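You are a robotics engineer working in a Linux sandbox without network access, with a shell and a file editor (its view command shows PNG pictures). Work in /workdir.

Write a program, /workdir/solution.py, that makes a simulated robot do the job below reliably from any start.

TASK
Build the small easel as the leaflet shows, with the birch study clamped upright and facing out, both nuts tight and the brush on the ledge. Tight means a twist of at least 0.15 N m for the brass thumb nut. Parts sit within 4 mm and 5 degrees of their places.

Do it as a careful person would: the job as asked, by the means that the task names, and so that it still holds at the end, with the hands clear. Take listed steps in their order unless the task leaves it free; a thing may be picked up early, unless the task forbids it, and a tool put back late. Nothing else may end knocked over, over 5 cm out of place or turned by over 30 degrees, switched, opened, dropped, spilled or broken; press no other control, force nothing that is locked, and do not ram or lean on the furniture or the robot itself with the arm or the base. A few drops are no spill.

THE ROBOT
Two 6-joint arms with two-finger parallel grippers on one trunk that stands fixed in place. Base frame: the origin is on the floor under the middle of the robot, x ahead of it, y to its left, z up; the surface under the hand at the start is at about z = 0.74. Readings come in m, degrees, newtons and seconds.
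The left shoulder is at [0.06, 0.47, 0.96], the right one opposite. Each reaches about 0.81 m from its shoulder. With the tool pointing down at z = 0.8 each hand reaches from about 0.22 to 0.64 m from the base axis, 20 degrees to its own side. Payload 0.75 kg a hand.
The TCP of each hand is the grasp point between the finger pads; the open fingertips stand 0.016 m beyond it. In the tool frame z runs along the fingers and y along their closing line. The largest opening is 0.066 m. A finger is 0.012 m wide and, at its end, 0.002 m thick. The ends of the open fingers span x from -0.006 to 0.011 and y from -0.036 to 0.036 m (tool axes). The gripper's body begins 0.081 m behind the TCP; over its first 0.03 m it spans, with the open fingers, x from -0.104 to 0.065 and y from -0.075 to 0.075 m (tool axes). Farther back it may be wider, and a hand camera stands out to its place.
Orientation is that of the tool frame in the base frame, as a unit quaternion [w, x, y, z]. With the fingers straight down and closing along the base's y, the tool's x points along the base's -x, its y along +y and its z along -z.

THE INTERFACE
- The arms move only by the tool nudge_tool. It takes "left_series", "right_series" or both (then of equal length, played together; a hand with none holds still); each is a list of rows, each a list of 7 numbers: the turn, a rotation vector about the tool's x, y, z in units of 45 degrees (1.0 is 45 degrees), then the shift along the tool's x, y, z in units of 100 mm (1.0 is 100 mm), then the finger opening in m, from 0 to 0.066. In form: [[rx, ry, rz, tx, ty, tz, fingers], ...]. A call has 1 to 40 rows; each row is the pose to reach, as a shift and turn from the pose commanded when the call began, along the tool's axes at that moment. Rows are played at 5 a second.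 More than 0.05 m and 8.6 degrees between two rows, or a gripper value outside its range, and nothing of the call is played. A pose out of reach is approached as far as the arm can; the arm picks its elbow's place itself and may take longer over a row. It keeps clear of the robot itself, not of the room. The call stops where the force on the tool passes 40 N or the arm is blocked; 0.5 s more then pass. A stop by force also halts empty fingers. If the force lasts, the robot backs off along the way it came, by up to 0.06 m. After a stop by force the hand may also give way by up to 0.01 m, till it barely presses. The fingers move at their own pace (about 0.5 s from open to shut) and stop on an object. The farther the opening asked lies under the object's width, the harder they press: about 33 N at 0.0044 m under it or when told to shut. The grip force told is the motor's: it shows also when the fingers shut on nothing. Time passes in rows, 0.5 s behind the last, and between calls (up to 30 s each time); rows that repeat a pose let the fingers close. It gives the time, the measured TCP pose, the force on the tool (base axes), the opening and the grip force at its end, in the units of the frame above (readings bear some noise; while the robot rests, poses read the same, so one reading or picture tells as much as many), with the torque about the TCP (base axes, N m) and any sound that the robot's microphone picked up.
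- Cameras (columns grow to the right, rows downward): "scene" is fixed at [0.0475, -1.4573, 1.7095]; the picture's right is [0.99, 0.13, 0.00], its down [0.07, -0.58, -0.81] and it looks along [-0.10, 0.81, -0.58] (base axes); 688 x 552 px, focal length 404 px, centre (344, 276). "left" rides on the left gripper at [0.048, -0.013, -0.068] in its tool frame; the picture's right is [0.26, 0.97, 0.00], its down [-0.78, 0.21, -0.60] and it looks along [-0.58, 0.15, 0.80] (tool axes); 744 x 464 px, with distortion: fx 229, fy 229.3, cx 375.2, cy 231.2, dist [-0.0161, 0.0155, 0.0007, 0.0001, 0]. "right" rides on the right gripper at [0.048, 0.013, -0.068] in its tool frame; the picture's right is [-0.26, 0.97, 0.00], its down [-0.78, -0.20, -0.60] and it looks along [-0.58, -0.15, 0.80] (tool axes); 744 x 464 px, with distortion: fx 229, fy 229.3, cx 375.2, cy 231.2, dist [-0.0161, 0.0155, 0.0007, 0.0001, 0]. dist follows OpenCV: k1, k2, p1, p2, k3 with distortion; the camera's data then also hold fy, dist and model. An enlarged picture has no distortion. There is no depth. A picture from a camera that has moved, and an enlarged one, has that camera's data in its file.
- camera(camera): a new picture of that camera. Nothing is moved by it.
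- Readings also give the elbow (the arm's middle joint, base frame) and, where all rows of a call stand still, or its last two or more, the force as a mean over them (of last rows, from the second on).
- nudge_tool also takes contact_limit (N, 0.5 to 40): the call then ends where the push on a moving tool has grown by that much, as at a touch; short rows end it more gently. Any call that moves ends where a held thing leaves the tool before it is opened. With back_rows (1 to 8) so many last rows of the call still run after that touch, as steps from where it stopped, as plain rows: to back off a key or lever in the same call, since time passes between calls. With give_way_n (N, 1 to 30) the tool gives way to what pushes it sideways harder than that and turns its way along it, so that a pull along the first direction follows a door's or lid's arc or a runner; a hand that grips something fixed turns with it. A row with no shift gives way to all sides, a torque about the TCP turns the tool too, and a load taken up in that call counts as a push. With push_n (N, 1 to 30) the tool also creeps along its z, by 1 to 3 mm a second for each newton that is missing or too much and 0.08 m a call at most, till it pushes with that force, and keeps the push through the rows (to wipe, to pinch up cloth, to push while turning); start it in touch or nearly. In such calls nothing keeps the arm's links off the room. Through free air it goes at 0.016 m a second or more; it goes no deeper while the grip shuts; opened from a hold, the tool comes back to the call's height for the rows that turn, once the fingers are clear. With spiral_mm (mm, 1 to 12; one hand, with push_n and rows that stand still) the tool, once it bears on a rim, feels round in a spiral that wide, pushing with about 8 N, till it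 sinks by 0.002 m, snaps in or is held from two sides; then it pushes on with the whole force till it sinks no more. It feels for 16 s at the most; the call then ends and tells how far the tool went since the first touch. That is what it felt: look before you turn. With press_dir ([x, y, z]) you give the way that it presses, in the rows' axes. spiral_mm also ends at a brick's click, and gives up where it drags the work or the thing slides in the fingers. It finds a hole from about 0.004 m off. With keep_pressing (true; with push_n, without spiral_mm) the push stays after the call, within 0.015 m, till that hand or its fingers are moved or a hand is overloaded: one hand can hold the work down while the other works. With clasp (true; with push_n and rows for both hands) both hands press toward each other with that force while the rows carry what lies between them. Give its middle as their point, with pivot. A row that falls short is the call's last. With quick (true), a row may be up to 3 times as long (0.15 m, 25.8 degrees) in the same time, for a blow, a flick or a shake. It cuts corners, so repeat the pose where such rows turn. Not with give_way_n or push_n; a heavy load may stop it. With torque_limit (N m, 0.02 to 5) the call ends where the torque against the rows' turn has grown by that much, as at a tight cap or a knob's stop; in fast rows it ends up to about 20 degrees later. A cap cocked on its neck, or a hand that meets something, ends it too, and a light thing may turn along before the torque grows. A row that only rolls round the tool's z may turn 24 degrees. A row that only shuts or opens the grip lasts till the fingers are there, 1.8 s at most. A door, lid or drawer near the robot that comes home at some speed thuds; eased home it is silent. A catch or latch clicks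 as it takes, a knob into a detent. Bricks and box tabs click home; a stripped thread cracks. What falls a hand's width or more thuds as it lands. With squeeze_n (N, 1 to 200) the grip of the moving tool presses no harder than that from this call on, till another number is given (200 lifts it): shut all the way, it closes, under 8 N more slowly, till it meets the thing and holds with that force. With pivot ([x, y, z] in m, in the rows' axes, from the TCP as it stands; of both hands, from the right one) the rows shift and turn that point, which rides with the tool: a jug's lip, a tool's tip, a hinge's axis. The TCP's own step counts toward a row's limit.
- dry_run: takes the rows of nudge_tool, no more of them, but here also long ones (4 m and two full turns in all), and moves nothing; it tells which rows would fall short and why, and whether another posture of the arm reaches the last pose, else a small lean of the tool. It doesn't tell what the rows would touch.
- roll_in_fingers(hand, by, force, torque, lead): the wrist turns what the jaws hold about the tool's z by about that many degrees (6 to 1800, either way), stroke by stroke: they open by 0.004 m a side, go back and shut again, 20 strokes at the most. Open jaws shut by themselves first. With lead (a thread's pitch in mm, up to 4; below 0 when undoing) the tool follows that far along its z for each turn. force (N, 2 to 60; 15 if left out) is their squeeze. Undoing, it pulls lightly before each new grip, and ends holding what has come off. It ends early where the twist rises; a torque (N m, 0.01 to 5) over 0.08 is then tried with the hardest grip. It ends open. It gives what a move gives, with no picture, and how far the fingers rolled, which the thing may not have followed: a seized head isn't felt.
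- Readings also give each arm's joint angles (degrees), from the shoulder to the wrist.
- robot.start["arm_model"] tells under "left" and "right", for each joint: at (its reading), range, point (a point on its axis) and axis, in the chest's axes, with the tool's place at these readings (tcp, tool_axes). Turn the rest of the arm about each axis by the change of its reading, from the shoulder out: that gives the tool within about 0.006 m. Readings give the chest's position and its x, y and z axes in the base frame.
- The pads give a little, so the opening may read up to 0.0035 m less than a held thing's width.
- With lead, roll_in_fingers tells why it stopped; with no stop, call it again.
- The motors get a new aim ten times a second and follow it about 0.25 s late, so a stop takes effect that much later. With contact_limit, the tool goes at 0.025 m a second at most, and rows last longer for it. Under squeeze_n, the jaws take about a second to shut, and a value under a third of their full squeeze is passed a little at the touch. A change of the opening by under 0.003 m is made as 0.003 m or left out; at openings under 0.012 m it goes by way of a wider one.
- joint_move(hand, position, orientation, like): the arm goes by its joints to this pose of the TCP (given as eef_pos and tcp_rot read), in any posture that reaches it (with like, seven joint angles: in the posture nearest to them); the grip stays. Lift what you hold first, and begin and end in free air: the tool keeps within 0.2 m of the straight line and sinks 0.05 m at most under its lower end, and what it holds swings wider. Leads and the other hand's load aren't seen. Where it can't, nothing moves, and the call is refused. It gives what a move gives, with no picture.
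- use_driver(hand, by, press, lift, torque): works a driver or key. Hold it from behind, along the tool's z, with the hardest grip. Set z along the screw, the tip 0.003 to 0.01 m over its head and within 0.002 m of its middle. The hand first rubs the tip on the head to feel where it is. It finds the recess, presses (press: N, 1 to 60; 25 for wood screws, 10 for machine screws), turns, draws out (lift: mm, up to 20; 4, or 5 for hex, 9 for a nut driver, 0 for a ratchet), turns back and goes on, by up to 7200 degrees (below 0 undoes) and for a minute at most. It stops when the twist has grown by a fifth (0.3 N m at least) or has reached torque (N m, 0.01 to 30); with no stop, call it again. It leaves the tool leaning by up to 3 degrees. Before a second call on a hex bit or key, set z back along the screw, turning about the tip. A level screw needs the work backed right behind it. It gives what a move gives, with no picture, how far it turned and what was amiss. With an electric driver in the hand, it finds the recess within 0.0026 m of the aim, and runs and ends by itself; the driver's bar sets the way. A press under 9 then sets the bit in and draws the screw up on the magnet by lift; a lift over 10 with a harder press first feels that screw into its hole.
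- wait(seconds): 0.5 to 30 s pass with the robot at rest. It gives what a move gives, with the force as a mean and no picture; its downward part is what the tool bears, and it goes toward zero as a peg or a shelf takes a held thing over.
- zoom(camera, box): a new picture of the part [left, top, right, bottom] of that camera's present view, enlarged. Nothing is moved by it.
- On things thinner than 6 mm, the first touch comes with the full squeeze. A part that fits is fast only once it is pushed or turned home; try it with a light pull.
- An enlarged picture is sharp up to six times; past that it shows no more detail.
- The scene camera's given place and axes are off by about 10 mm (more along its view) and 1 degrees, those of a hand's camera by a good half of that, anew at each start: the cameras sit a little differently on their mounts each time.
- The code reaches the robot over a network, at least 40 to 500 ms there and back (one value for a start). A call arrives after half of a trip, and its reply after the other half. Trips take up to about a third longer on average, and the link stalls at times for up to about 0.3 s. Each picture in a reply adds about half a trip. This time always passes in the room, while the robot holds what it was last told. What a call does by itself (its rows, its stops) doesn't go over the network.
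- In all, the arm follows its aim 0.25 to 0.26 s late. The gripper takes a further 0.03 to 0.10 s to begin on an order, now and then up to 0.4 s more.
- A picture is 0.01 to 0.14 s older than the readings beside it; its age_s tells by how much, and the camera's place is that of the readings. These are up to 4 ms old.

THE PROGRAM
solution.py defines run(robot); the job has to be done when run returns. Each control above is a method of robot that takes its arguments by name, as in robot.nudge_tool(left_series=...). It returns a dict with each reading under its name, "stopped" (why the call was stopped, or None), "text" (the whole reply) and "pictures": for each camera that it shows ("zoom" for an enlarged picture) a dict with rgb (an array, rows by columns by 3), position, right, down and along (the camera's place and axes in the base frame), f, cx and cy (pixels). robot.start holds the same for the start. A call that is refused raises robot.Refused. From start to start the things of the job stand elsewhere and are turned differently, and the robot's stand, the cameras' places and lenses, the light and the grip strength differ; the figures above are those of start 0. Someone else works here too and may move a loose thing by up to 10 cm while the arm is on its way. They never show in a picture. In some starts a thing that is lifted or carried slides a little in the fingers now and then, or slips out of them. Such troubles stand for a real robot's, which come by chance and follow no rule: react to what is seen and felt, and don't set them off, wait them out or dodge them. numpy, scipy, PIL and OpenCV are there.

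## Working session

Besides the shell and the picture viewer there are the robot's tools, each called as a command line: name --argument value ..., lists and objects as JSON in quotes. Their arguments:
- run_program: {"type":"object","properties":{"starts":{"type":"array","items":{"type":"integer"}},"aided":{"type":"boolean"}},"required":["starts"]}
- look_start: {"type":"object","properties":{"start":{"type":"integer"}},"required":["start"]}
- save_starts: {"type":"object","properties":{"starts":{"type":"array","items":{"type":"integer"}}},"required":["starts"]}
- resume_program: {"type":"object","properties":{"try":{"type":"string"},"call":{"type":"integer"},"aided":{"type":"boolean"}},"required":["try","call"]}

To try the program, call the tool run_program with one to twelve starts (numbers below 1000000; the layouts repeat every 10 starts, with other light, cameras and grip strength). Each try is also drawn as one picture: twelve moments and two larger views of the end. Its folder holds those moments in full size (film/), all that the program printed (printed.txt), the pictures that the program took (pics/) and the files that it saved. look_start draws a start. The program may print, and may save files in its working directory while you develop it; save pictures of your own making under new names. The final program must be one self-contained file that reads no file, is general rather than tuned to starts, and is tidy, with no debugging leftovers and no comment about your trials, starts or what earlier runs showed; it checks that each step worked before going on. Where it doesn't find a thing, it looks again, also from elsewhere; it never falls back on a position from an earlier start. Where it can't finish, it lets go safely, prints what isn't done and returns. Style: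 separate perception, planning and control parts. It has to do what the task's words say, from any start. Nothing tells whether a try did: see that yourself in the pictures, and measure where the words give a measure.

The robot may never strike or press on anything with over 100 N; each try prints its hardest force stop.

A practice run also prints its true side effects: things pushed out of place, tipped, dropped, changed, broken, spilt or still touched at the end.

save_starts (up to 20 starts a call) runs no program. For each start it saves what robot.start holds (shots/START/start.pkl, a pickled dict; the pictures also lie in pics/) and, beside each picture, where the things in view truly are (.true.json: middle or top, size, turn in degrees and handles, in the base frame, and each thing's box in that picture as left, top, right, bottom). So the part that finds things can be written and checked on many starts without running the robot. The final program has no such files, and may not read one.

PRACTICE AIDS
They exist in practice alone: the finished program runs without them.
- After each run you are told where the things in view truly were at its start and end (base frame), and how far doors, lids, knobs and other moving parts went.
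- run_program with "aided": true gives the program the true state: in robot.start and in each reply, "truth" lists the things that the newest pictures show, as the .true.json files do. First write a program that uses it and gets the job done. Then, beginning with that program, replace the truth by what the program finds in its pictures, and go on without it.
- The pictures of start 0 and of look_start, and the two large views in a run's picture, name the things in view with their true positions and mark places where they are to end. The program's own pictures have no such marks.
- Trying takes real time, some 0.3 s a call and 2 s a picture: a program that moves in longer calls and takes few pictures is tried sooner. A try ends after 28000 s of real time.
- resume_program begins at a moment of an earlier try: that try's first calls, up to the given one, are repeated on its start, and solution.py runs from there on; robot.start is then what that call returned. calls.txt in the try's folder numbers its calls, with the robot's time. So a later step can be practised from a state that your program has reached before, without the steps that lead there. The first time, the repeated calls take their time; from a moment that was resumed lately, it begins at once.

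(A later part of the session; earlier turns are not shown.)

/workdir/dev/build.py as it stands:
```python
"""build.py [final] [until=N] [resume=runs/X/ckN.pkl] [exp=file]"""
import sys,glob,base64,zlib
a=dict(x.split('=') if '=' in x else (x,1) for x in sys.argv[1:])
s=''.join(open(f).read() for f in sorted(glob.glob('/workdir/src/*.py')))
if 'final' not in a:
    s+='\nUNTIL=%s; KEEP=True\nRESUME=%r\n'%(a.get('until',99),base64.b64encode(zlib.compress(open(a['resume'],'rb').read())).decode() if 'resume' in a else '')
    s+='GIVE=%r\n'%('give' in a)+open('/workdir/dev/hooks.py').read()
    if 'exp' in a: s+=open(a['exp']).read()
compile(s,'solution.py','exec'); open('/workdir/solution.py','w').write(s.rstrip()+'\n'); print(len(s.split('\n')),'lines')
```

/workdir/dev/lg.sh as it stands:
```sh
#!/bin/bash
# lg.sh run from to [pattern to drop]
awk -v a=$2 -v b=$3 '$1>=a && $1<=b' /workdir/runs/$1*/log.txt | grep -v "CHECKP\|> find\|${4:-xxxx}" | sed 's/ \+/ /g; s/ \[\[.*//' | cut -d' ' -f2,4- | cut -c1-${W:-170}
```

View /workdir/pics/m.png

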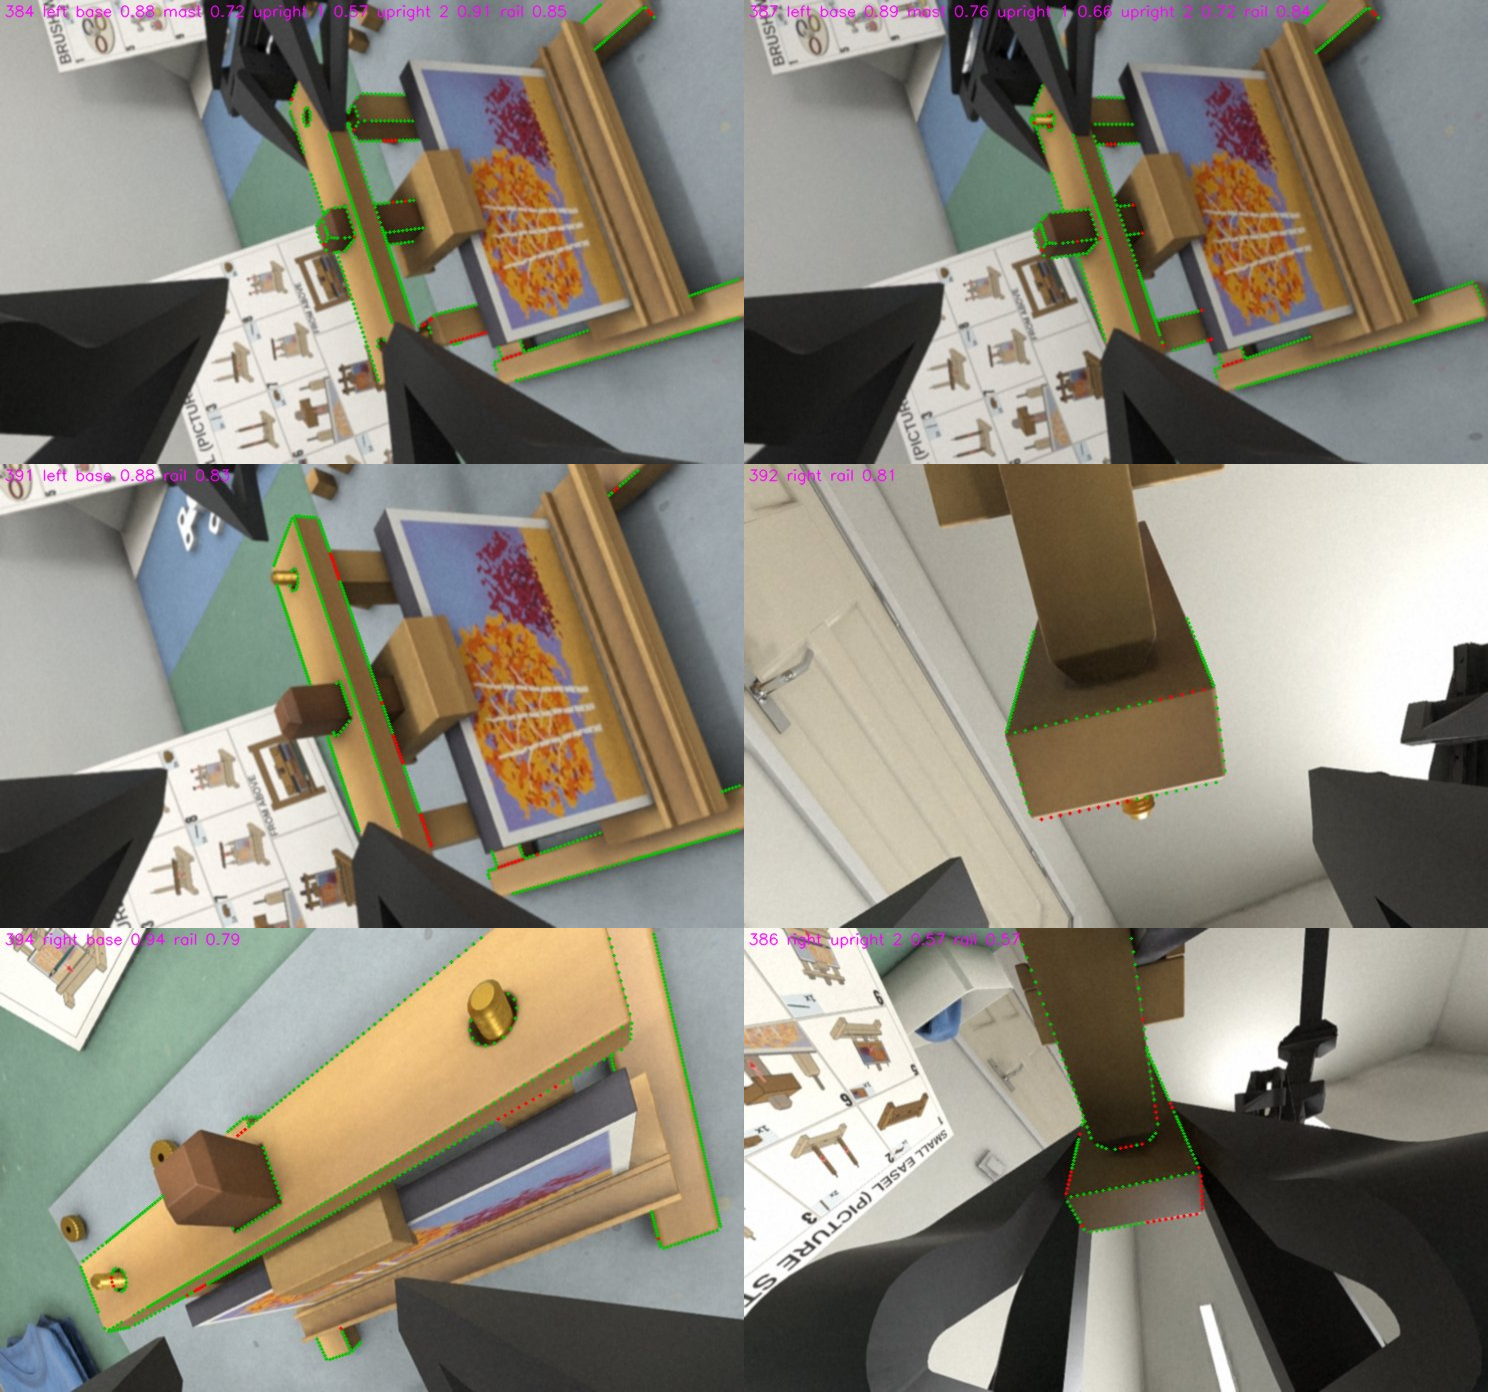

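```bash
cd /workdir; cp -r src backup/src_16; python dev/build.py give
```

```text
3052 lines
```

run_program --starts '[140,141,142,143,144,145,146,147,148,149,151,157]'

```text
start 140: the program ran to its end; ended at 1550 s after 888 calls; force stops 0; side effects: none; picture: runs/043_start140/film.png
truly, at the start (base frame, m): easel upright middle [0.475, 0.051, 0.759], turned -92.0 degrees; easel upright middle [0.485, 0.109, 0.759], turned -88.0 degrees; easel mast middle [0.465, 0.157, 0.759], turned -89.0 degrees; easel ledge middle [0.463, -0.33, 0.761], turned -179.0 degrees; birch study middle [0.625, -0.375, 0.813], turned -90.0 degrees; easel clamp block middle [0.565, -0.442, 0.763], turned 113.0 degrees; easel head rail middle [0.46, 0.212, 0.758], turned -1.0 degrees; sable brush middle [0.345, -0.12, 0.765], turned -112.0 degrees; brass thumb nut middle [0.629, 0.217, 0.759], turned -128.0 degrees; brass thumb nut middle [0.621, 0.068, 0.759], turned -179.0 degrees; easel base middle [0.507, -0.12, 0.774], turned -90.0 degrees; easel work board middle [0.49, -0.12, 0.759], turned -90.0 degrees; folded painting t-shirt middle [0.47, 0.415, 0.771], turned -89.0 degrees
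truly, at the end (base frame, m): easel upright middle [0.498, -0.191, 0.878], turned 89.0 degrees; easel upright middle [0.5, -0.052, 0.878], turned -91.0 degrees; easel mast middle [0.501, -0.122, 0.887], turned 89.0 degrees; easel ledge middle [0.469, -0.121, 0.807], turned -91.0 degrees; birch study middle [0.482, -0.121, 0.872], turned -90.0 degrees; easel clamp block middle [0.512, -0.123, 0.934], turned 89.0 degrees; easel head rail middle [0.521, -0.122, 0.972], turned -91.0 degrees; sable brush middle [0.454, -0.119, 0.819], turned 0.0 degrees; brass thumb nut middle [0.522, -0.191, 0.987], turned -159.0 degrees; brass thumb nut middle [0.524, -0.053, 0.987], turned 123.0 degrees; folded painting t-shirt middle [0.47, 0.415, 0.771], turned -89.0 degrees; folded painting t-shirt middle [0.48, 0.419, 0.75], turned -91.0 degrees
Trying again: the mast is not where it was
Trying again: the left arm was stopped on its way
calls 888 clock 1550.4 real 3143 cpu 88

start 141: the program ran to its end; ended at 1775 s after 908 calls; force stops 0; side effects: none; picture: runs/043_start141/film.png
truly, at the start (base frame, m): easel upright middle [0.425, 0.101, 0.759], turned -92.0 degrees; easel upright middle [0.435, 0.159, 0.759], turned -88.0 degrees; easel mast middle [0.415, 0.207, 0.759], turned -89.0 degrees; easel ledge middle [0.444, -0.265, 0.761], turned -177.0 degrees; birch study middle [0.575, -0.325, 0.813], turned -90.0 degrees; easel clamp block middle [0.432, -0.358, 0.763], turned 95.0 degrees; easel head rail middle [0.376, 0.279, 0.758], turned -6.0 degrees; sable brush middle [0.295, -0.07, 0.765], turned -110.0 degrees; brass thumb nut middle [0.602, 0.033, 0.759], turned -106.0 degrees; brass thumb nut middle [0.625, 0.13, 0.752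], turned -89.0 degrees; easel base middle [0.458, -0.07, 0.774], turned -90.0 degrees; easel work board middle [0.44, -0.07, 0.759], turned -90.0 degrees; folded painting t-shirt middle [0.42, 0.465, 0.771], turned -89.0 degrees; folded painting t-shirt middle [0.43, 0.47, 0.75], turned -91.0 degrees
truly, at the end (base frame, m): easel upright middle [0.451, -0.14, 0.878], turned 89.0 degrees; easel upright middle [0.452, -0.001, 0.878], turned -91.0 degrees; easel mast middle [0.454, -0.071, 0.887], turned -90.0 degrees; easel ledge middle [0.422, -0.071, 0.807], turned -90.0 degrees; birch study middle [0.435, -0.07, 0.872], turned -90.0 degrees; easel clamp block middle [0.464, -0.07, 0.934], turned -90.0 degrees; easel head rail middle [0.472, -0.071, 0.972], turned -91.0 degrees; sable brush middle [0.407, -0.072, 0.819], turned 0.0 degrees; brass thumb nut middle [0.476, -0.001, 0.987], turned 179.0 degrees; brass thumb nut middle [0.474, -0.141, 0.987], turned 81.0 degrees; folded painting t-shirt middle [0.42, 0.465, 0.771], turned -89.0 degrees; folded painting t-shirt middle [0.43, 0.47, 0.75], turned -91.0 degrees; blue ringed brush middle [0.62, -0.512, 0.761], turned -90.0 degrees
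Trying again: the left arm was stopped on its way
Trying again: the clamp did not come up
calls 908 clock 1775.3 real 3384 cpu 107

start 142: the program ran to its end; ended at 1708 s after 898 calls; force stops 0; side effects: none; picture: runs/043_start142/film.png
truly, at the start (base frame, m): easel upright middle [0.475, 0.101, 0.759], turned -92.0 degrees; easel upright middle [0.485, 0.159, 0.759], turned -88.0 degrees; easel mast middle [0.465, 0.207, 0.759], turned -89.0 degrees; easel ledge middle [0.352, -0.338, 0.761], turned -102.0 degrees; birch study middle [0.625, -0.325, 0.813], turned -90.0 degrees; easel clamp block middle [0.493, -0.419, 0.763], turned -13.0 degrees; easel head rail middle [0.46, 0.262, 0.758], turned -1.0 degrees; sable brush middle [0.345, -0.07, 0.765], turned -94.0 degrees; brass thumb nut middle [0.372, 0.046, 0.759], turned -84.0 degrees; brass thumb nut middle [0.673, 0.243, 0.752], turned 85.0 degrees; easel base middle [0.507, -0.07, 0.774], turned -90.0 degrees; easel work board middle [0.49, -0.07, 0.759], turned -90.0 degrees
truly, at the end (base frame, m): easel upright middle [0.497, -0.14, 0.878], turned 89.0 degrees; easel upright middle [0.5, -0.001, 0.878], turned -91.0 degrees; easel mast middle [0.501, -0.071, 0.887], turned -91.0 degrees; easel ledge middle [0.469, -0.07, 0.807], turned -91.0 degrees; birch study middle [0.483, -0.071, 0.871], turned -91.0 degrees; easel clamp block middle [0.511, -0.071, 0.934], turned 89.0 degrees; easel head rail middle [0.519, -0.072, 0.972], turned 89.0 degrees; sable brush middle [0.454, -0.07, 0.819], turned -1.0 degrees; brass thumb nut middle [0.524, -0.002, 0.987], turned -177.0 degrees; brass thumb nut middle [0.521, -0.14, 0.987], turned -150.0 degrees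; folded painting t-shirt middle [0.47, 0.465, 0.771], turned -89.0 degrees; folded painting t-shirt middle [0.48, 0.469, 0.75], turned -91.0 degrees
Trying again: the upright 2 did not come up
calls 898 clock 1708.3 real 3409 cpu 123

start 143: the program ran to its end; ended at 2149 s after 1198 calls; force stops 0; side effects: none; picture: runs/043_start143/film.png
truly, at the start (base frame, m): easel upright middle [0.475, 0.151, 0.759], turned -92.0 degrees; easel upright middle [0.485, 0.209, 0.759], turned -88.0 degrees; easel mast middle [0.465, 0.257, 0.759], turned -89.0 degrees; easel ledge middle [0.407, -0.23, 0.761], turned -21.0 degrees; birch study middle [0.625, -0.275, 0.813], turned -90.0 degrees; easel clamp block middle [0.384, -0.393, 0.759], turned -35.0 degrees; easel head rail middle [0.46, 0.312, 0.758], turned -1.0 degrees; sable brush middle [0.345, -0.02, 0.765], turned -107.0 degrees; brass thumb nut middle [0.656, 0.227, 0.759], turned -164.0 degrees; brass thumb nut middle [0.655, 0.118, 0.759], turned 71.0 degrees; easel base middle [0.507, -0.02, 0.774], turned -90.0 degrees; easel work board middle [0.49, -0.02, 0.759], turned -90.0 degrees; folded painting t-shirt middle [0.47, 0.515, 0.771], turned -89.0 degrees
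truly, at the end (base frame, m): easel upright middle [0.5, -0.087, 0.878], turned 92.0 degrees; easel upright middle [0.496, 0.052, 0.878], turned -88.0 degrees; easel mast middle [0.5, -0.017, 0.887], turned 92.0 degrees; easel ledge middle [0.468, -0.018, 0.807], turned -88.0 degrees; birch study middle [0.481, -0.017, 0.872], turned -88.0 degrees; easel clamp block middle [0.51, -0.016, 0.934], turned 92.0 degrees; easel head rail middle [0.519, -0.017, 0.972], turned 92.0 degrees; sable brush middle [0.453, -0.019, 0.819], turned 2.0 degrees; brass thumb nut middle [0.519, 0.052, 0.987], turned -97.0 degrees; brass thumb nut middle [0.523, -0.085, 0.987], turned -77.0 degrees; folded painting t-shirt middle [0.47, 0.515, 0.771], turned -89.0 degrees; folded painting t-shirt middle [0.48, 0.519, 0.75], turned -91.0 degrees
Trying again: the mast is not where it was
Trying again: the nut 1 did not come up
Trying again: the right arm was stopped on its way
calls 1198 clock 2148.8 real 4068 cpu 132

start 144: the program ran to its end; ended at 1643 s after 947 calls; force stops 0; side effects: none; picture: runs/043_start144/film.png
truly, at the start (base frame, m): easel upright middle [0.475, 0.151, 0.759], turned -92.0 degrees; easel upright middle [0.485, 0.209, 0.759], turned -88.0 degrees; easel mast middle [0.465, 0.257, 0.759], turned -89.0 degrees; easel ledge middle [0.337, -0.31, 0.761], turned -93.0 degrees; birch study middle [0.625, -0.275, 0.813], turned -90.0 degrees; easel clamp block middle [0.572, -0.311, 0.763], turned 15.0 degrees; easel head rail middle [0.443, 0.327, 0.758], turned 178.0 degrees; sable brush middle [0.345, -0.02, 0.765], turned -106.0 degrees; brass thumb nut middle [0.634, 0.204, 0.759], turned -67.0 degrees; brass thumb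 nut middle [0.661, 0.132, 0.759], turned 148.0 degrees; easel base middle [0.508, -0.02, 0.774], turned -90.0 degrees; easel work board middle [0.49, -0.02, 0.759], turned -90.0 degrees; folded painting t-shirt middle [0.47, 0.516, 0.771], turned -89.0 degrees; folded painting t-shirt middle [0.48, 0.52, 0.75], turned -91.0 degrees
truly, at the end (base frame, m): easel upright middle [0.497, -0.092, 0.878], turned 89.0 degrees; easel upright middle [0.499, 0.047, 0.878], turned -91.0 degrees; easel mast middle [0.5, -0.023, 0.887], turned -91.0 degrees; easel ledge middle [0.469, -0.022, 0.807], turned -91.0 degrees; birch study middle [0.482, -0.024, 0.871], turned -91.0 degrees; easel clamp block middle [0.511, -0.023, 0.934], turned -91.0 degrees; easel head rail middle [0.52, -0.023, 0.972], turned -91.0 degrees; sable brush middle [0.454, -0.019, 0.819], turned 179.0 degrees; brass thumb nut middle [0.523, 0.047, 0.987], turned 109.0 degrees; brass thumb nut middle [0.521, -0.092, 0.987], turned 65.0 degrees; folded painting t-shirt middle [0.47, 0.516, 0.771], turned -89.0 degrees; folded painting t-shirt middle [0.48, 0.52, 0.75], turned -91.0 degrees
Trying again: the left arm cannot reach that far
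Trying again: the left arm was stopped on its way
Trying again: the right arm has no free way
calls 947 clock 1643.0 real 3374 cpu 99

start 145: the program ran to its end; ended at 2393 s after 1336 calls; force stops 0; side effects: ez base was pushed out of place; shirt pile was pushed out of place; picture: runs/043_start145/film.png
truly, at the start (base frame, m): easel upright middle [0.425, 0.051, 0.759], turned -92.0 degrees; easel upright middle [0.435, 0.109, 0.759], turned -88.0 degrees; easel mast middle [0.415, 0.157, 0.759], turned -89.0 degrees; easel ledge middle [0.405, -0.334, 0.761], turned 1.0 degrees; birch study middle [0.575, -0.375, 0.813], turned -90.0 degrees; easel clamp block middle [0.339, -0.421, 0.763], turned 13.0 degrees; easel head rail middle [0.476, 0.202, 0.758], turned 178.0 degrees; sable brush middle [0.295, -0.12, 0.765], turned -104.0 degrees; brass thumb nut middle [0.582, 0.014, 0.759], turned 165.0 degrees; brass thumb nut middle [0.325, 0.214, 0.759], turned 86.0 degrees; easel base middle [0.457, -0.12, 0.774], turned -90.0 degrees; easel work board middle [0.44, -0.12, 0.759], turned -90.0 degrees; folded painting t-shirt middle [0.42, 0.415, 0.771], turned -89.0 degrees; folded painting t-shirt middle [0.43, 0.419, 0.75], turned -91.0 degrees
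truly, at the end (base frame, m): easel upright middle [0.486, 0.388, 0.785], turned -120.0 degrees; easel upright middle [0.556, 0.509, 0.785], turned -120.0 degrees; easel mast middle [0.332, 0.291, 0.882], turned 92.0 degrees; easel ledge middle [0.3, 0.284, 0.802], turned -89.0 degrees; birch study middle [0.314, 0.285, 0.866], turned -90.0 degrees; easel clamp block middle [0.342, 0.295, 0.929], turned -88.0 degrees; easel head rail middle [0.601, 0.401, 0.758], turned 60.0 degrees; sable brush middle [0.295, -0.12, 0.765], turned -77.0 degrees; brass thumb nut middle [0.579, 0.335, 0.754], turned 79.0 degrees; folded painting t-shirt middle [0.422, 0.516, 0.771], turned -77.0 degrees; folded painting t-shirt middle [0.406, 0.501, 0.75], turned -85.0 degrees; easel base middle [0.337, 0.283, 0.769], turned -88.0 degrees
Trying again: the upright 2 is not where it was
Trying again: the left arm was stopped on its way
Trying again: the rail did not come up
Trying again: the nut 2 did not come up
Trying again: the nut 2 did not come up
Trying again: the base does not slide
Trying again: the fingers did not close on the base
Trying again: cannot find: base
Trying again: cannot find: base
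Trying again: cannot find: base
Not done: cannot find: base
Not done: cannot find: base
Trying again: the fingers did not close on the base
Trying again: cannot find: base
Trying again: cannot find: base
Trying again: cannot find: base
Not in place or not tight: brush
calls 1336 clock 2392.7 real 4027 cpu 219

start 146: the program ran to its end; ended at 667 s after 417 calls; force stops 0; side effects: none; picture: runs/043_start146/film.png
truly, at the start (base frame, m): easel upright middle [0.525, 0.151, 0.759], turned -92.0 degrees; easel upright middle [0.535, 0.209, 0.759], turned -88.0 degrees; easel mast middle [0.515, 0.257, 0.759], turned -89.0 degrees; easel ledge middle [0.523, -0.238, 0.761], turned 158.0 degrees; birch study middle [0.675, -0.275, 0.813], turned -90.0 degrees; easel clamp block middle [0.443, -0.383, 0.759], turned -15.0 degrees; easel head rail middle [0.569, 0.347, 0.758], turned 177.0 degrees; sable brush middle [0.395, -0.02, 0.765], turned -105.0 degrees; brass thumb nut middle [0.697, 0.331, 0.759], turned -173.0 degrees; brass thumb nut middle [0.416, 0.34, 0.759], turned 169.0 degrees; easel base middle [0.557, -0.02, 0.774], turned -90.0 degrees; easel work board middle [0.54, -0.02, 0.759], turned -90.0 degrees; folded painting t-shirt middle [0.52, 0.515, 0.771], turned -89.0 degrees
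truly, at the end (base frame, m): easel upright middle [0.549, -0.09, 0.878], turned 90.0 degrees; easel upright middle [0.549, 0.049, 0.878], turned -90.0 degrees; easel mast middle [0.551, -0.021, 0.887], turned -90.0 degrees; easel ledge middle [0.519, -0.02, 0.807], turned -90.0 degrees; birch study middle [0.533, -0.023, 0.871], turned -90.0 degrees; easel clamp block middle [0.439, -0.384, 0.759], turned -13.0 degrees; easel head rail middle [0.569, 0.346, 0.758], turned 177.0 degrees; sable brush middle [0.393, -0.02, 0.765], turned -93.0 degrees; brass thumb nut middle [0.697, 0.329, 0.759], turned -173.0 degrees; brass thumb nut middle [0.416, 0.34, 0.759], turned 169.0 degrees; folded painting t-shirt middle [0.52, 0.515, 0.771], turned -89.0 degrees; folded painting t-shirt middle [0.53, 0.519, 0.75], turned -91.0 degrees
Trying again: there is no way to drag the study
Not done: the study is not in the middle
Not in place or not tight: clamp, rail, brush, nut 1, nut 2
calls 417 clock 666.3 real 1066 cpu 49

start 147: the program ran to its end; ended at 2094 s after 1075 calls; force stops 0; side effects: none; picture: runs/043_start147/film.png
truly, at the start (base frame, m): easel upright middle [0.425, 0.101, 0.759], turned -92.0 degrees; easel upright middle [0.435, 0.159, 0.759], turned -88.0 degrees; easel mast middle [0.415, 0.207, 0.759], turned -89.0 degrees; easel ledge middle [0.405, -0.284, 0.761], turned 1.0 degrees; birch study middle [0.575, -0.325, 0.813], turned -90.0 degrees; easel clamp block middle [0.347, -0.451, 0.761], turned 67.0 degrees; easel head rail middle [0.41, 0.262, 0.758], turned -1.0 degrees; sable brush middle [0.295, -0.07, 0.765], turned -107.0 degrees; brass thumb nut middle [0.607, 0.179, 0.759], turned 5.0 degrees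; brass thumb nut middle [0.627, -0.096, 0.752], turned -88.0 degrees; easel base middle [0.458, -0.07, 0.774], turned -90.0 degrees; easel work board middle [0.44, -0.07, 0.759], turned -90.0 degrees; folded painting t-shirt middle [0.42, 0.465, 0.771], turned -89.0 degrees; folded painting t-shirt middle [0.43, 0.47, 0.75], turned -91.0 degrees
truly, at the end (base frame, m): easel upright middle [0.444, -0.142, 0.878], turned 88.0 degrees; easel upright middle [0.449, -0.003, 0.878], turned -92.0 degrees; easel mast middle [0.449, -0.073, 0.887], turned -92.0 degrees; easel ledge middle [0.417, -0.072, 0.807], turned -92.0 degrees; birch study middle [0.43, -0.072, 0.871], turned -92.0 degrees; easel clamp block middle [0.459, -0.072, 0.934], turned -92.0 degrees; easel head rail middle [0.468, -0.074, 0.972], turned -92.0 degrees; sable brush middle [0.402, -0.071, 0.819], turned -2.0 degrees; brass thumb nut middle [0.472, -0.004, 0.987], turned -151.0 degrees; brass thumb nut middle [0.467, -0.142, 0.987], turned 99.0 degrees; folded painting t-shirt middle [0.42, 0.465, 0.771], turned -89.0 degrees; folded painting t-shirt middle [0.43, 0.47, 0.75], turned -91.0 degrees; blue ringed brush middle [0.62, -0.512, 0.761], turned -90.0 degrees
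Trying again: the fingers did not close on the nut 2
Trying again: the ledge is not where it was
Trying again: the nut 2 does not go down
calls 1075 clock 2093.4 real 3950 cpu 108

start 148: the program ran to its end; ended at 2159 s after 1111 calls; force stops 0; side effects: none; picture: runs/043_start148/film.png
truly, at the start (base frame, m): easel upright middle [0.475, 0.151, 0.759], turned -92.0 degrees; easel upright middle [0.485, 0.209, 0.759], turned -88.0 degrees; easel mast middle [0.465, 0.257, 0.759], turned -89.0 degrees; easel ledge middle [0.405, -0.228, 0.761], turned -17.0 degrees; birch study middle [0.625, -0.275, 0.813], turned -90.0 degrees; easel clamp block middle [0.519, -0.344, 0.763], turned 127.0 degrees; easel head rail middle [0.45, 0.332, 0.758], turned -162.0 degrees; sable brush middle [0.345, -0.02, 0.765], turned -107.0 degrees; brass thumb nut middle [0.659, 0.143, 0.759], turned 126.0 degrees; brass thumb nut middle [0.569, 0.324, 0.759], turned -157.0 degrees; easel base middle [0.507, -0.02, 0.774], turned -90.0 degrees; easel work board middle [0.49, -0.02, 0.759], turned -90.0 degrees; folded painting t-shirt middle [0.47, 0.515, 0.771], turned -89.0 degrees
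truly, at the end (base frame, m): easel upright middle [0.502, -0.089, 0.878], turned -89.0 degrees; easel upright middle [0.499, 0.05, 0.878], turned 91.0 degrees; easel mast middle [0.502, -0.02, 0.887], turned -89.0 degrees; easel ledge middle [0.471, -0.02, 0.807], turned -89.0 degrees; birch study middle [0.485, -0.02, 0.871], turned -89.0 degrees; easel clamp block middle [0.513, -0.02, 0.934], turned -89.0 degrees; easel head rail middle [0.522, -0.019, 0.972], turned 91.0 degrees; sable brush middle [0.456, -0.022, 0.819], turned -179.0 degrees; brass thumb nut middle [0.523, 0.05, 0.987], turned 152.0 degrees; brass thumb nut middle [0.525, -0.087, 0.987], turned -46.0 degrees; folded painting t-shirt middle [0.47, 0.515, 0.771], turned -89.0 degrees; folded painting t-shirt middle [0.48, 0.519, 0.75], turned -91.0 degrees
Trying again: the upright 1 does not go down
Trying again: the rail does not go down
calls 1111 clock 2158.4 real 4042 cpu 128

start 149: the program ran to its end; ended at 1403 s after 784 calls; force stops 0; side effects: none; picture: runs/043_start149/film.png
truly, at the start (base frame, m): easel upright middle [0.425, 0.101, 0.759], turned -92.0 degrees; easel upright middle [0.435, 0.159, 0.759], turned -88.0 degrees; easel mast middle [0.415, 0.207, 0.759], turned -89.0 degrees; easel ledge middle [0.412, -0.246, 0.761], turned -7.0 degrees; birch study middle [0.575, -0.325, 0.813], turned -90.0 degrees; easel clamp block middle [0.311, -0.389, 0.763], turned 147.0 degrees; easel head rail middle [0.41, 0.262, 0.758], turned -1.0 degrees; sable brush middle [0.295, -0.07, 0.765], turned -110.0 degrees; brass thumb nut middle [0.609, 0.08, 0.759], turned 63.0 degrees; brass thumb nut middle [0.582, -0.095, 0.759], turned 54.0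 degrees; easel base middle [0.457, -0.07, 0.774], turned -90.0 degrees; easel work board middle [0.44, -0.07, 0.759], turned -90.0 degrees; folded painting t-shirt middle [0.42, 0.465, 0.771], turned -89.0 degrees; folded painting t-shirt middle [0.43, 0.469, 0.75], turned -91.0 degrees
truly, at the end (base frame, m): easel upright middle [0.449, -0.142, 0.878], turned -91.0 degrees; easel upright middle [0.451, -0.003, 0.878], turned -91.0 degrees; easel mast middle [0.452, -0.072, 0.887], turned -91.0 degrees; easel ledge middle [0.421, -0.072, 0.807], turned -91.0 degrees; birch study middle [0.434, -0.072, 0.871], turned -91.0 degrees; easel clamp block middle [0.463, -0.072, 0.934], turned -91.0 degrees; easel head rail middle [0.472, -0.073, 0.972], turned 89.0 degrees; sable brush middle [0.406, -0.072, 0.819], turned -1.0 degrees; brass thumb nut middle [0.475, -0.004, 0.987], turned 133.0 degrees; brass thumb nut middle [0.473, -0.141, 0.987], turned -132.0 degrees; folded painting t-shirt middle [0.42, 0.465, 0.771], turned -89.0 degrees; folded painting t-shirt middle [0.43, 0.469, 0.75], turned -91.0 degrees
calls 784 clock 1402.7 real 2869 cpu 83

start 151: the program ran to its end; ended at 1711 s after 883 calls; force stops 0; side effects: none; picture: runs/043_start151/film.png
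truly, at the start (base frame, m): easel upright middle [0.425, 0.101, 0.759], turned -92.0 degrees; easel upright middle [0.435, 0.159, 0.759], turned -88.0 degrees; easel mast middle [0.415, 0.207, 0.759], turned -89.0 degrees; easel ledge middle [0.444, -0.265, 0.761], turned -177.0 degrees; birch study middle [0.575, -0.325, 0.813], turned -90.0 degrees; easel clamp block middle [0.432, -0.358, 0.763], turned 95.0 degrees; easel head rail middle [0.376, 0.279, 0.758], turned -6.0 degrees; sable brush middle [0.295, -0.07, 0.765], turned -110.0 degrees; brass thumb nut middle [0.602, 0.033, 0.759], turned -106.0 degrees; brass thumb nut middle [0.625, 0.13, 0.752], turned -89.0 degrees; easel base middle [0.457, -0.07, 0.774], turned -90.0 degrees; easel work board middle [0.44, -0.07, 0.759], turned -90.0 degrees; folded painting t-shirt middle [0.42, 0.465, 0.771], turned -89.0 degrees
truly, at the end (base frame, m): easel upright middle [0.455, -0.139, 0.878], turned -89.0 degrees; easel upright middle [0.452, 0.001, 0.878], turned -89.0 degrees; easel mast middle [0.456, -0.069, 0.887], turned -89.0 degrees; easel ledge middle [0.424, -0.07, 0.807], turned -89.0 degrees; birch study middle [0.438, -0.067, 0.871], turned -89.0 degrees; easel clamp block middle [0.466, -0.07, 0.934], turned -89.0 degrees; easel head rail middle [0.475, -0.069, 0.972], turned 91.0 degrees; sable brush middle [0.41, -0.068, 0.819], turned 1.0 degrees; brass thumb nut middle [0.476, 0.001, 0.987], turned 16.0 degrees; brass thumb nut middle [0.479, -0.138, 0.987], turned 21.0 degrees; folded painting t-shirt middle [0.42, 0.465, 0.771], turned -89.0 degrees; folded painting t-shirt middle [0.43, 0.469, 0.75], turned -91.0 degrees; blue ringed brush middle [0.62, -0.512, 0.761], turned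 -90.0 degrees
calls 883 clock 1711.1 real 3339 cpu 101

start 157: the program ran to its end; ended at 1848 s after 1103 calls; force stops 0; side effects: none; picture: runs/043_start157/film.png
truly, at the start (base frame, m): easel upright middle [0.425, 0.101, 0.759], turned -92.0 degrees; easel upright middle [0.435, 0.159, 0.759], turned -88.0 degrees; easel mast middle [0.415, 0.207, 0.759], turned -89.0 degrees; easel ledge middle [0.405, -0.284, 0.761], turned 1.0 degrees; birch study middle [0.575, -0.325, 0.813], turned -90.0 degrees; easel clamp block middle [0.347, -0.451, 0.761], turned 67.0 degrees; easel head rail middle [0.41, 0.262, 0.758], turned -1.0 degrees; sable brush middle [0.295, -0.07, 0.765], turned -107.0 degrees; brass thumb nut middle [0.607, 0.179, 0.759], turned 5.0 degrees; brass thumb nut middle [0.627, -0.097, 0.752], turned -88.0 degrees; easel base middle [0.457, -0.07, 0.774], turned -90.0 degrees; easel work board middle [0.44, -0.07, 0.759], turned -90.0 degrees; folded painting t-shirt middle [0.42, 0.465, 0.771], turned -89.0 degrees; folded painting t-shirt middle [0.43, 0.469, 0.75], turned -91.0 degrees
truly, at the end (base frame, m): easel upright middle [0.447, -0.14, 0.878], turned 89.0 degrees; easel upright middle [0.45, -0.002, 0.878], turned -91.0 degrees; easel mast middle [0.451, -0.071, 0.887], turned 89.0 degrees; easel ledge middle [0.419, -0.071, 0.807], turned -91.0 degrees; birch study middle [0.433, -0.071, 0.871], turned -91.0 degrees; easel clamp block middle [0.461, -0.071, 0.934], turned -91.0 degrees; easel head rail middle [0.47, -0.071, 0.972], turned 89.0 degrees; sable brush middle [0.405, -0.028, 0.819], turned -1.0 degrees; brass thumb nut middle [0.473, -0.002, 0.987], turned 72.0 degrees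; brass thumb nut middle [0.471, -0.141, 0.987], turned 172.0 degrees; folded painting t-shirt middle [0.42, 0.465, 0.771], turned -89.0 degrees; folded painting t-shirt middle [0.43, 0.469, 0.75], turned -91.0 degrees; blue ringed brush middle [0.62, -0.512, 0.761], turned -90.0 degrees
Trying again: the brush is not where it was
Trying again: cannot find: brush
Trying again: cannot find: brush
Trying again: cannot find: brush
Not done: cannot find: brush
Not in place or not tight: brush
calls 1103 clock 1847.8 real 3569 cpu 135
```

```bash
cd /workdir; grep -E "TROUBLE|STEP" runs/043_start145/log.txt | awk '{$2="";print}' | tr '\n' ';' | cut -c1-1500; echo; cat src/oa_dragging.py; grep -n "DRAGS" -A4 src/c_parts.py | head -20
```

```text
0  STEP 0;31  STEP 1;54  STEP 2;54  STEP 3;85  STEP 4;92  TROUBLE the upright 2 is not where it was;137  STEP 5;198  STEP 6;246  STEP 7;277  STEP 8;277  STEP 9;322  STEP 10;355  STEP 11;368  TROUBLE the left arm was stopped on its way;388  TROUBLE the rail did not come up;460  STEP 12;493  STEP 13;620  STEP 14;630  TROUBLE the nut 2 did not come up;652  TROUBLE the nut 2 did not come up;820  STEP 15;857  TROUBLE the base does not slide;872  TROUBLE the fingers did not close on the base;924  TROUBLE cannot find: base;967  TROUBLE cannot find: base;1012  TROUBLE cannot find: base;1057  TROUBLE cannot find: base;1102  TROUBLE cannot find: base;1144  TROUBLE cannot find: base;1155  TROUBLE the fingers did not close on the base;1202  TROUBLE cannot find: base;1244  TROUBLE cannot find: base;1287  TROUBLE cannot find: base;1333  TROUBLE cannot find: base;

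# ============================================================================
# CONTROL 4: dragging a part that stays on what bears it
# ============================================================================

# pulls: the usual and the hardest pull in newtons. stage: the longest way between two looks.
# turns: how far the hand may turn about the room's axes to steer the part. follows: the share of that turn which the part takes.
Drag = collections.namedtuple("Drag", "pulls stage turns follows")
DRAGS = {"base": Drag((6.5, 14), 0.035, np.array([0, 0, 20]), 0.7), "study": Drag((1.5, 3.5), 0.009, np.array([0, 3, 4]), 0.3)}
WEDGE = 12


class Dragging:
    """Pulls a pinched part along in short stages. It learns how hard the part drags, since the soft arm gives way to that."""

    def __init__(self, handling, side, name):
        self.handling, self.tracker, self.side, self.name = handling, handling.tracker, side, name
        self.arm, self.drag, self.bearer = handling.arms[side], DRAGS[name], handling.tracker.parent[name]
        self.first, self.start, self.friction = self.arm.tool(), self.tracker.place(name), self.drag.pulls[0]

    def pinch(self):
        return apply(self.arm.tool(), PINCH)

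    def wrist(self):
        return turn_of(self.arm.tool() @ inv(self.first))

    def steered(self, wanted):
        """The hand's turn that turns the part on. A hand that is further than WEDGE ahead of the part would twist off it."""
        taken = turn_of(self.tracker.place(self.name) @ inv(self.start))
        wrist = np.clip(self.wrist() + np.clip(wanted, -6, 6), taken - WEDGE, taken + WEDGE)
        return np.clip(wrist, -self.drag.turns, self.drag.turns)

    def pull(self, step, wrist):
        """Shifts the pinch by a level step, and brings the hand to a turn."""
        tracker, arm, before, turned = self.tracker, self.arm, self.pinch(), self.wrist()
        goal, direction = np.r_[(before + step)[:2], apply(self.first, PINCH)[2]], unit(step)
        if not arm.line(pose(turn(wrist) @ self.first, goal) @ shift(*-PINCH), 1.5 * CREEP, free=False, force=self.friction * direction):
            raise Trouble(f"the {self.name} is stuck")
        short, angles = (goal - self.pinch()) @ direction, tracker.angles(self.side)
        give = np.radians(arm.give(angles, direction)) @ (arm.tool()[:3, :3] @ ARM.jacobian(angles)[:3]).T
        self.friction = np.clip(self.friction + 0.6 * short / (give @ direction), 0, self.drag.pulls[1])
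        went = shift(*((self.pinch() - before) * [1, 1, 0]))
        went = went @ shift(*before) @ turn(self.drag.follows * (self.wrist() - turned) * (self.drag.turns > 0)) @ shift(*-before)
        tracker.local[self.name] = inv(tracker.place(self.bearer)) @ went @ tracker.place(self.name)
        carry = adjoint(inv(tracker.place(self.name)) @ shift(*self.pinch()))
        tracker.loosen(self.name, carry @ spread((1, 1, 0.4), (0.3, 0.3, 0.7 + 50 * np.linalg.norm(step))) @ carry.T)

    def inspect(self):
        eyes, names, seen = self.handling.eyes, ["base", "study"], set()
        for side in (OTHER[self.side], self.side):
            seen |= eyes.look(side, names, np.vstack([eyes.whole(name, 0.02) for name in names]), set(names) - seen)
        if self.name not in seen:
            raise Trouble(f"the {self.name} is out of sight")

    def towards(self, goal):
        """One stage towards a pose of the part. If the part stays where it is, the next pull is harder; after the hardest, it is drawn back."""
        tracker, (usual, hardest) = self.tracker, self.drag.pulls
        before, friction, move = tracker.local[self.name], self.friction, tracker.place(self.bearer) @ goal @ inv(tracker.place(self.name))
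        step, wrist = (apply(move, self.pinch()) - self.pinch()) * [1, 1, 0], self.steered(turn_of(move))
        length = min(np.linalg.norm(step), self.drag.stage)
        self.pull(length * unit(step), wrist)
        self.inspect()
        went = apart(before, tracker.local[self.name])[0]
        if went < 0.3 * length:
            self.friction = min(max(self.friction, friction + (hardest - usual) / 6), hardest)
            if friction == hardest and went < 0.15 * length and length > 0.5 * self.drag.stage:
                self.friction = usual
                self.pull(-0.008 * unit(step), wrist)
                raise Trouble(f"the {self.name} does not slide")

    def along(self, places, tolerance):
        """Drags the part through closely spaced poses, in the axes of what bears it, till it is within tolerance of the last."""
        for _ in range(len(places) // 3 + 7):
            ways = np.linalg.norm((places - self.tracker.local[self.name])[:, :2, 3], axis=1)
            if ways[-1] < tolerance:
                return
            self.towards(places[min(ways.argmin() + 3, len(places) - 1)])
```

View /workdir/runs/043_start145/film.png

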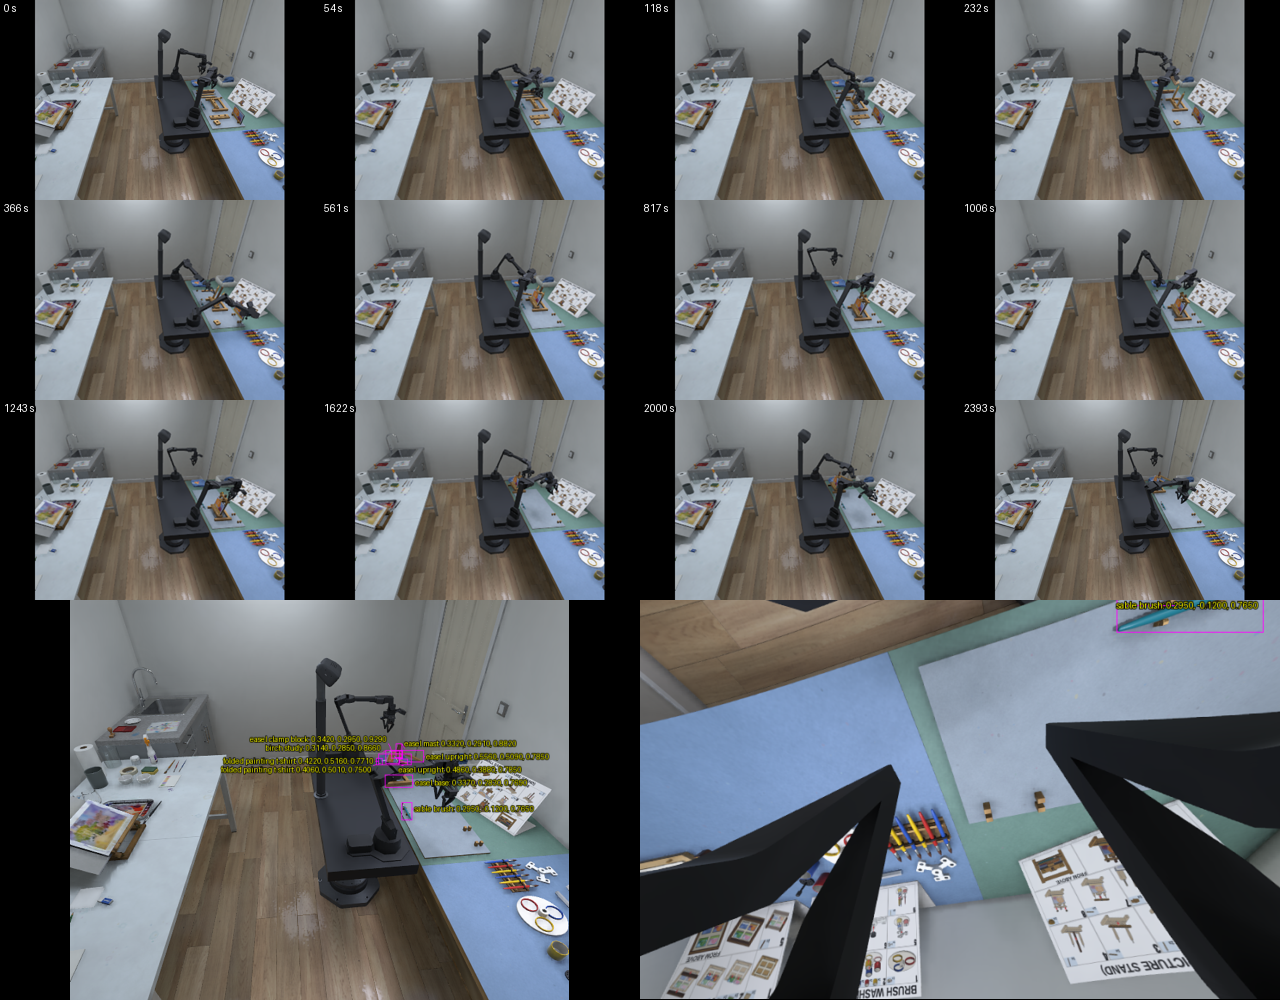

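```bash
cd /workdir; W=160 dev/lg.sh 043_start145 820 890 'XXX' | grep -v " = " | head -110
```

```text
820 see 820 right base 0.98/222 rail 0.68/105 nut 2 0.75/100
820 * nut height 0.85 [ 1.7 0.2 55.4]
820 STEP 15
820 PLAN drag base 17 [right,pinch[-84. 107. 13.] z[ 0.5 0. -0.9] y[0. 1. 0.],17] [ 455.2 -123.8 751.1]
820 > reach_for right base pinch[-84. 107. 13.] z[ 0.5 0. -0.9] y[0. 1. 0.]
821 move right 317mm err [ 0.1 0.8 -0.7] 0.2deg F [0. 0.1 1.9] w 36.9
822 grip right 37.0 -> 36.9 0.1
823 move right 14mm err [-0. -0.1 0.5] 0.3deg F [-1.9 -2. 2.7] w 36.9
824 see 824 right base 0.64/313
825 move right 31mm err [-0.1 -0.8 -0.3] 0.5deg F [-2. -3. 1.7] w 36.9
826 see 826 right base 0.74/150
827 move right 20mm err [-0.1 -1.1 -1. ] 0.2deg F [-2. -2.8 2.5] w 36.9
828 grip right 0.0 -> 23.6 32.9
828 > watch left [ 0.4 -0.2 0.8] [base,study]
829 move left 539mm err [ 0.3 -0.3 0.2] 0.4deg F [-5.2 7.5 -2.4] w 36.9
830 move right 34mm contact err [ 2.5 -3.7 -0. ] 1.6deg F [ -5.2 -11.4 3.5] w 23.6
831 see 831 left base 0.96/214 study 0.97/398
832 see 832 right base 0.63/103 study 1.00/70
832 * drag base [ 427.8 -251.8 751.5] yaw -3.2 wrist -0.1 friction 7.7 study [-35.5 0.2 59.5] [0.1 1.6 0.2]
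833 move right 16mm contact err [ 1.9 -3.3 0.1] 1.7deg F [ -1.7 -11.2 1.3] w 23.9
834 see 834 left base 0.96/212 study 0.96/498
835 see 835 right base 0.64/104 study 1.00/68
835 * drag base [ 428.5 -237.7 751.2] yaw -2.4 wrist 1.1 friction 8.8 study [-35.6 0.2 59.5] [0.1 1.6 0.2]
836 move right 15mm contact err [-2.5 2.9 0.2] 0.7deg F [-3. -9.9 0.5] w 23.9
837 see 837 left base 0.94/213 study 0.92/466
838 see 838 right base 0.62/105 study 1.00/68
838 * drag base [ 427.3 -217.6 751.3] yaw -0.9 wrist 2.9 friction 7.8 study [-35.7 0. 59.6] [0. 1.6 0.2]
839 move right 21mm contact err [ 1.3 -1. 0.3] 1.3deg F [ -2.9 -10.9 0.8] w 23.9
840 see 840 left base 0.93/207 study 0.94/468
841 see 841 right base 0.63/105 study 1.00/67
841 * drag base [ 429.8 -198.3 751.3] yaw -1.5 wrist 2.4 friction 8.1 study [-35.8 -0. 59.6] [0. 1.6 0.1]
842 move right 35mm contact err [ 8.9 -13.6 -0.3] 3.0deg F [ -2.4 -18.3 3. ] w 24.2
843 see 843 left base 0.76/149 study 0.97/414
844 see 844 right base 0.71/102 study 1.00/68
844 * drag base [ 436.6 -182.9 751.1] yaw -5.5 wrist 0.6 friction 12.9 study [-35.7 0.2 59.6] [-0. 1.6 0.2]
845 move right 28mm contact err [ 13. -13.1 0. ] 3.2deg F [ -1.9 -21.5 4.3] w 25.4
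846 see 846 left base 0.69/135 study 0.95/321
847 see 847 right base 0.71/119 study 1.00/61
847 * drag base [ 440.2 -172. 751.1] yaw -8.8 wrist 2.5 friction 14.0 study [-35.7 1.1 59.6] [-0. 1.7 0.1]
848 move right 26mm contact err [ 13.8 -15.9 -0.3] 3.2deg F [ -1.3 -24.8 5.4] w 25.7
849 see 849 left base 0.86/132 study 0.96/295
850 see 850 right base 0.69/129 study 1.00/42
850 * drag base [ 442.4 -165.9 751. ] yaw -10.9 wrist 1.9 friction 14.0 study [-35.7 1.8 59.7] [0. 1.9 0.1]
851 move right 29mm contact err [ 16.6 -18.8 -0.2] 3.8deg F [ -2.3 -27.6 6.1] w 25.7
852 see 852 left base 0.88/127 study 0.96/287
853 see 853 right base 0.68/128 study 1.00/43
853 * drag base [ 445.3 -159.9 751. ] yaw -13.5 wrist -0.7 friction 14.0 study [-35.6 2.5 59.6] [-0. 1.9 0.1]
854 move right 25mm contact err [ 16.9 -18.7 -0.3] 3.5deg F [ 1.5 -24.5 6.3] w 25.1
855 see 855 left base 0.88/127 study 0.95/297
856 see 856 right base 0.76/126 study 1.00/69
856 * drag base [ 445.2 -159.7 750.9] yaw -13.4 wrist -3.0 friction 14.0 study [-35.6 2.7 59.6] [-0. 2. 0.1]
857 move right 8mm contact err [-3.4 1. 0. ] 1.3deg F [-2.5 8.4 -3. ] w 25.7
857 TROUBLE the base does not slide
857 > let_go right
859 grip right 38.7 -> 38.7 0.0
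860 move right 50mm contact err [-0.6 0. -1.2] 0.4deg F [ 2.5 3.9 -2.8] w 38.7
861 see 861 left base 0.91/217
861 PLAN drag base 6 [right,pinch[-72. 107. 13.] z[ 0.6 0. -0.8] y[0. 1. 0.],6] [ 455.2 -123.6 751.1]
861 > reach_for right base pinch[-72. 107. 13.] z[ 0.6 0. -0.8] y[0. 1. 0.]
861 > park left
862 ! nudge_tool heard: thud, thud
862 move left 527mm err [0.1 1. 0.4] 0.2deg F [ 2.7 -0.6 1.6] w 36.9
863 move right 9mm err [-0.2 1. -0.1] 0.2deg F [-1.5 -4.6 3.1] w 38.7
864 grip right 37.0 -> 38.7 0.0
865 see 865 right BAD-base 0.00/333/s0.00
866 move right 30mm err [ 0.1 1. -0.5] 0.4deg F [-1.7 -4.6 2.3] w 38.7
867 see 867 right BAD-base 0.00/226/s0.00
868 move right 20mm err [-0.3 -0.1 0. ] 0.3deg F [-2.3 -3.1 1.6] w 38.7
869 grip right 0.0 -> 0.0 25.4
869 > let_go right 0.0370
871 grip right 37.0 -> 36.9 0.1
872 move right 50mm contact err [ 0.4 -0. -0.4] 0.1deg F [ 0.4 4.8 -2.6] w 36.9
872 TROUBLE the fingers did not close on the base
873 see 873 left BAD-base 0.00/156/s0.00
874 see 874 right BAD-base 0.00/339/s0.00
874 > visit base
874 > watch right [ 0.4 -0.2 0.8] [base]
875 move right 121mm err [ 1.4 -0.1 0.7] 0.1deg F [ 2.2 3.8 -2.4] w 36.9
876 see 876 right BAD-base 0.00/237/s0.00
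876 > watch left [ 0.4 -0.2 0.8] [base]
877 move left 517mm err [ 0. 0.4 -0.1] 0.2deg F [-6.3 4.4 1.4] w 36.9
878 see 878 left BAD-base 0.00/458/s0.00
879 grip left 66.0 -> 66.0 0.0
880 grip right 66.0 -> 66.0 0.0
881 move right 252mm err [-0.6 0.3 1.2] 0.2deg F [ 1.3 0.3 -2. ] w 66.0
884 move left 186mm err [ 0.1 -0.4 -0.9] 0.2deg F [ 5.7 -4.4 0.8] w 66.0
887 move left 188mm err [-0.1 1.1 0.7] 0.3deg F [ 4.3 -2.5 0.5] w 66.0
890 move right 341mm err [0.5 0.7 0. ] 0.3deg F [-6.9 -0.5 -3.3] w 66.0
```

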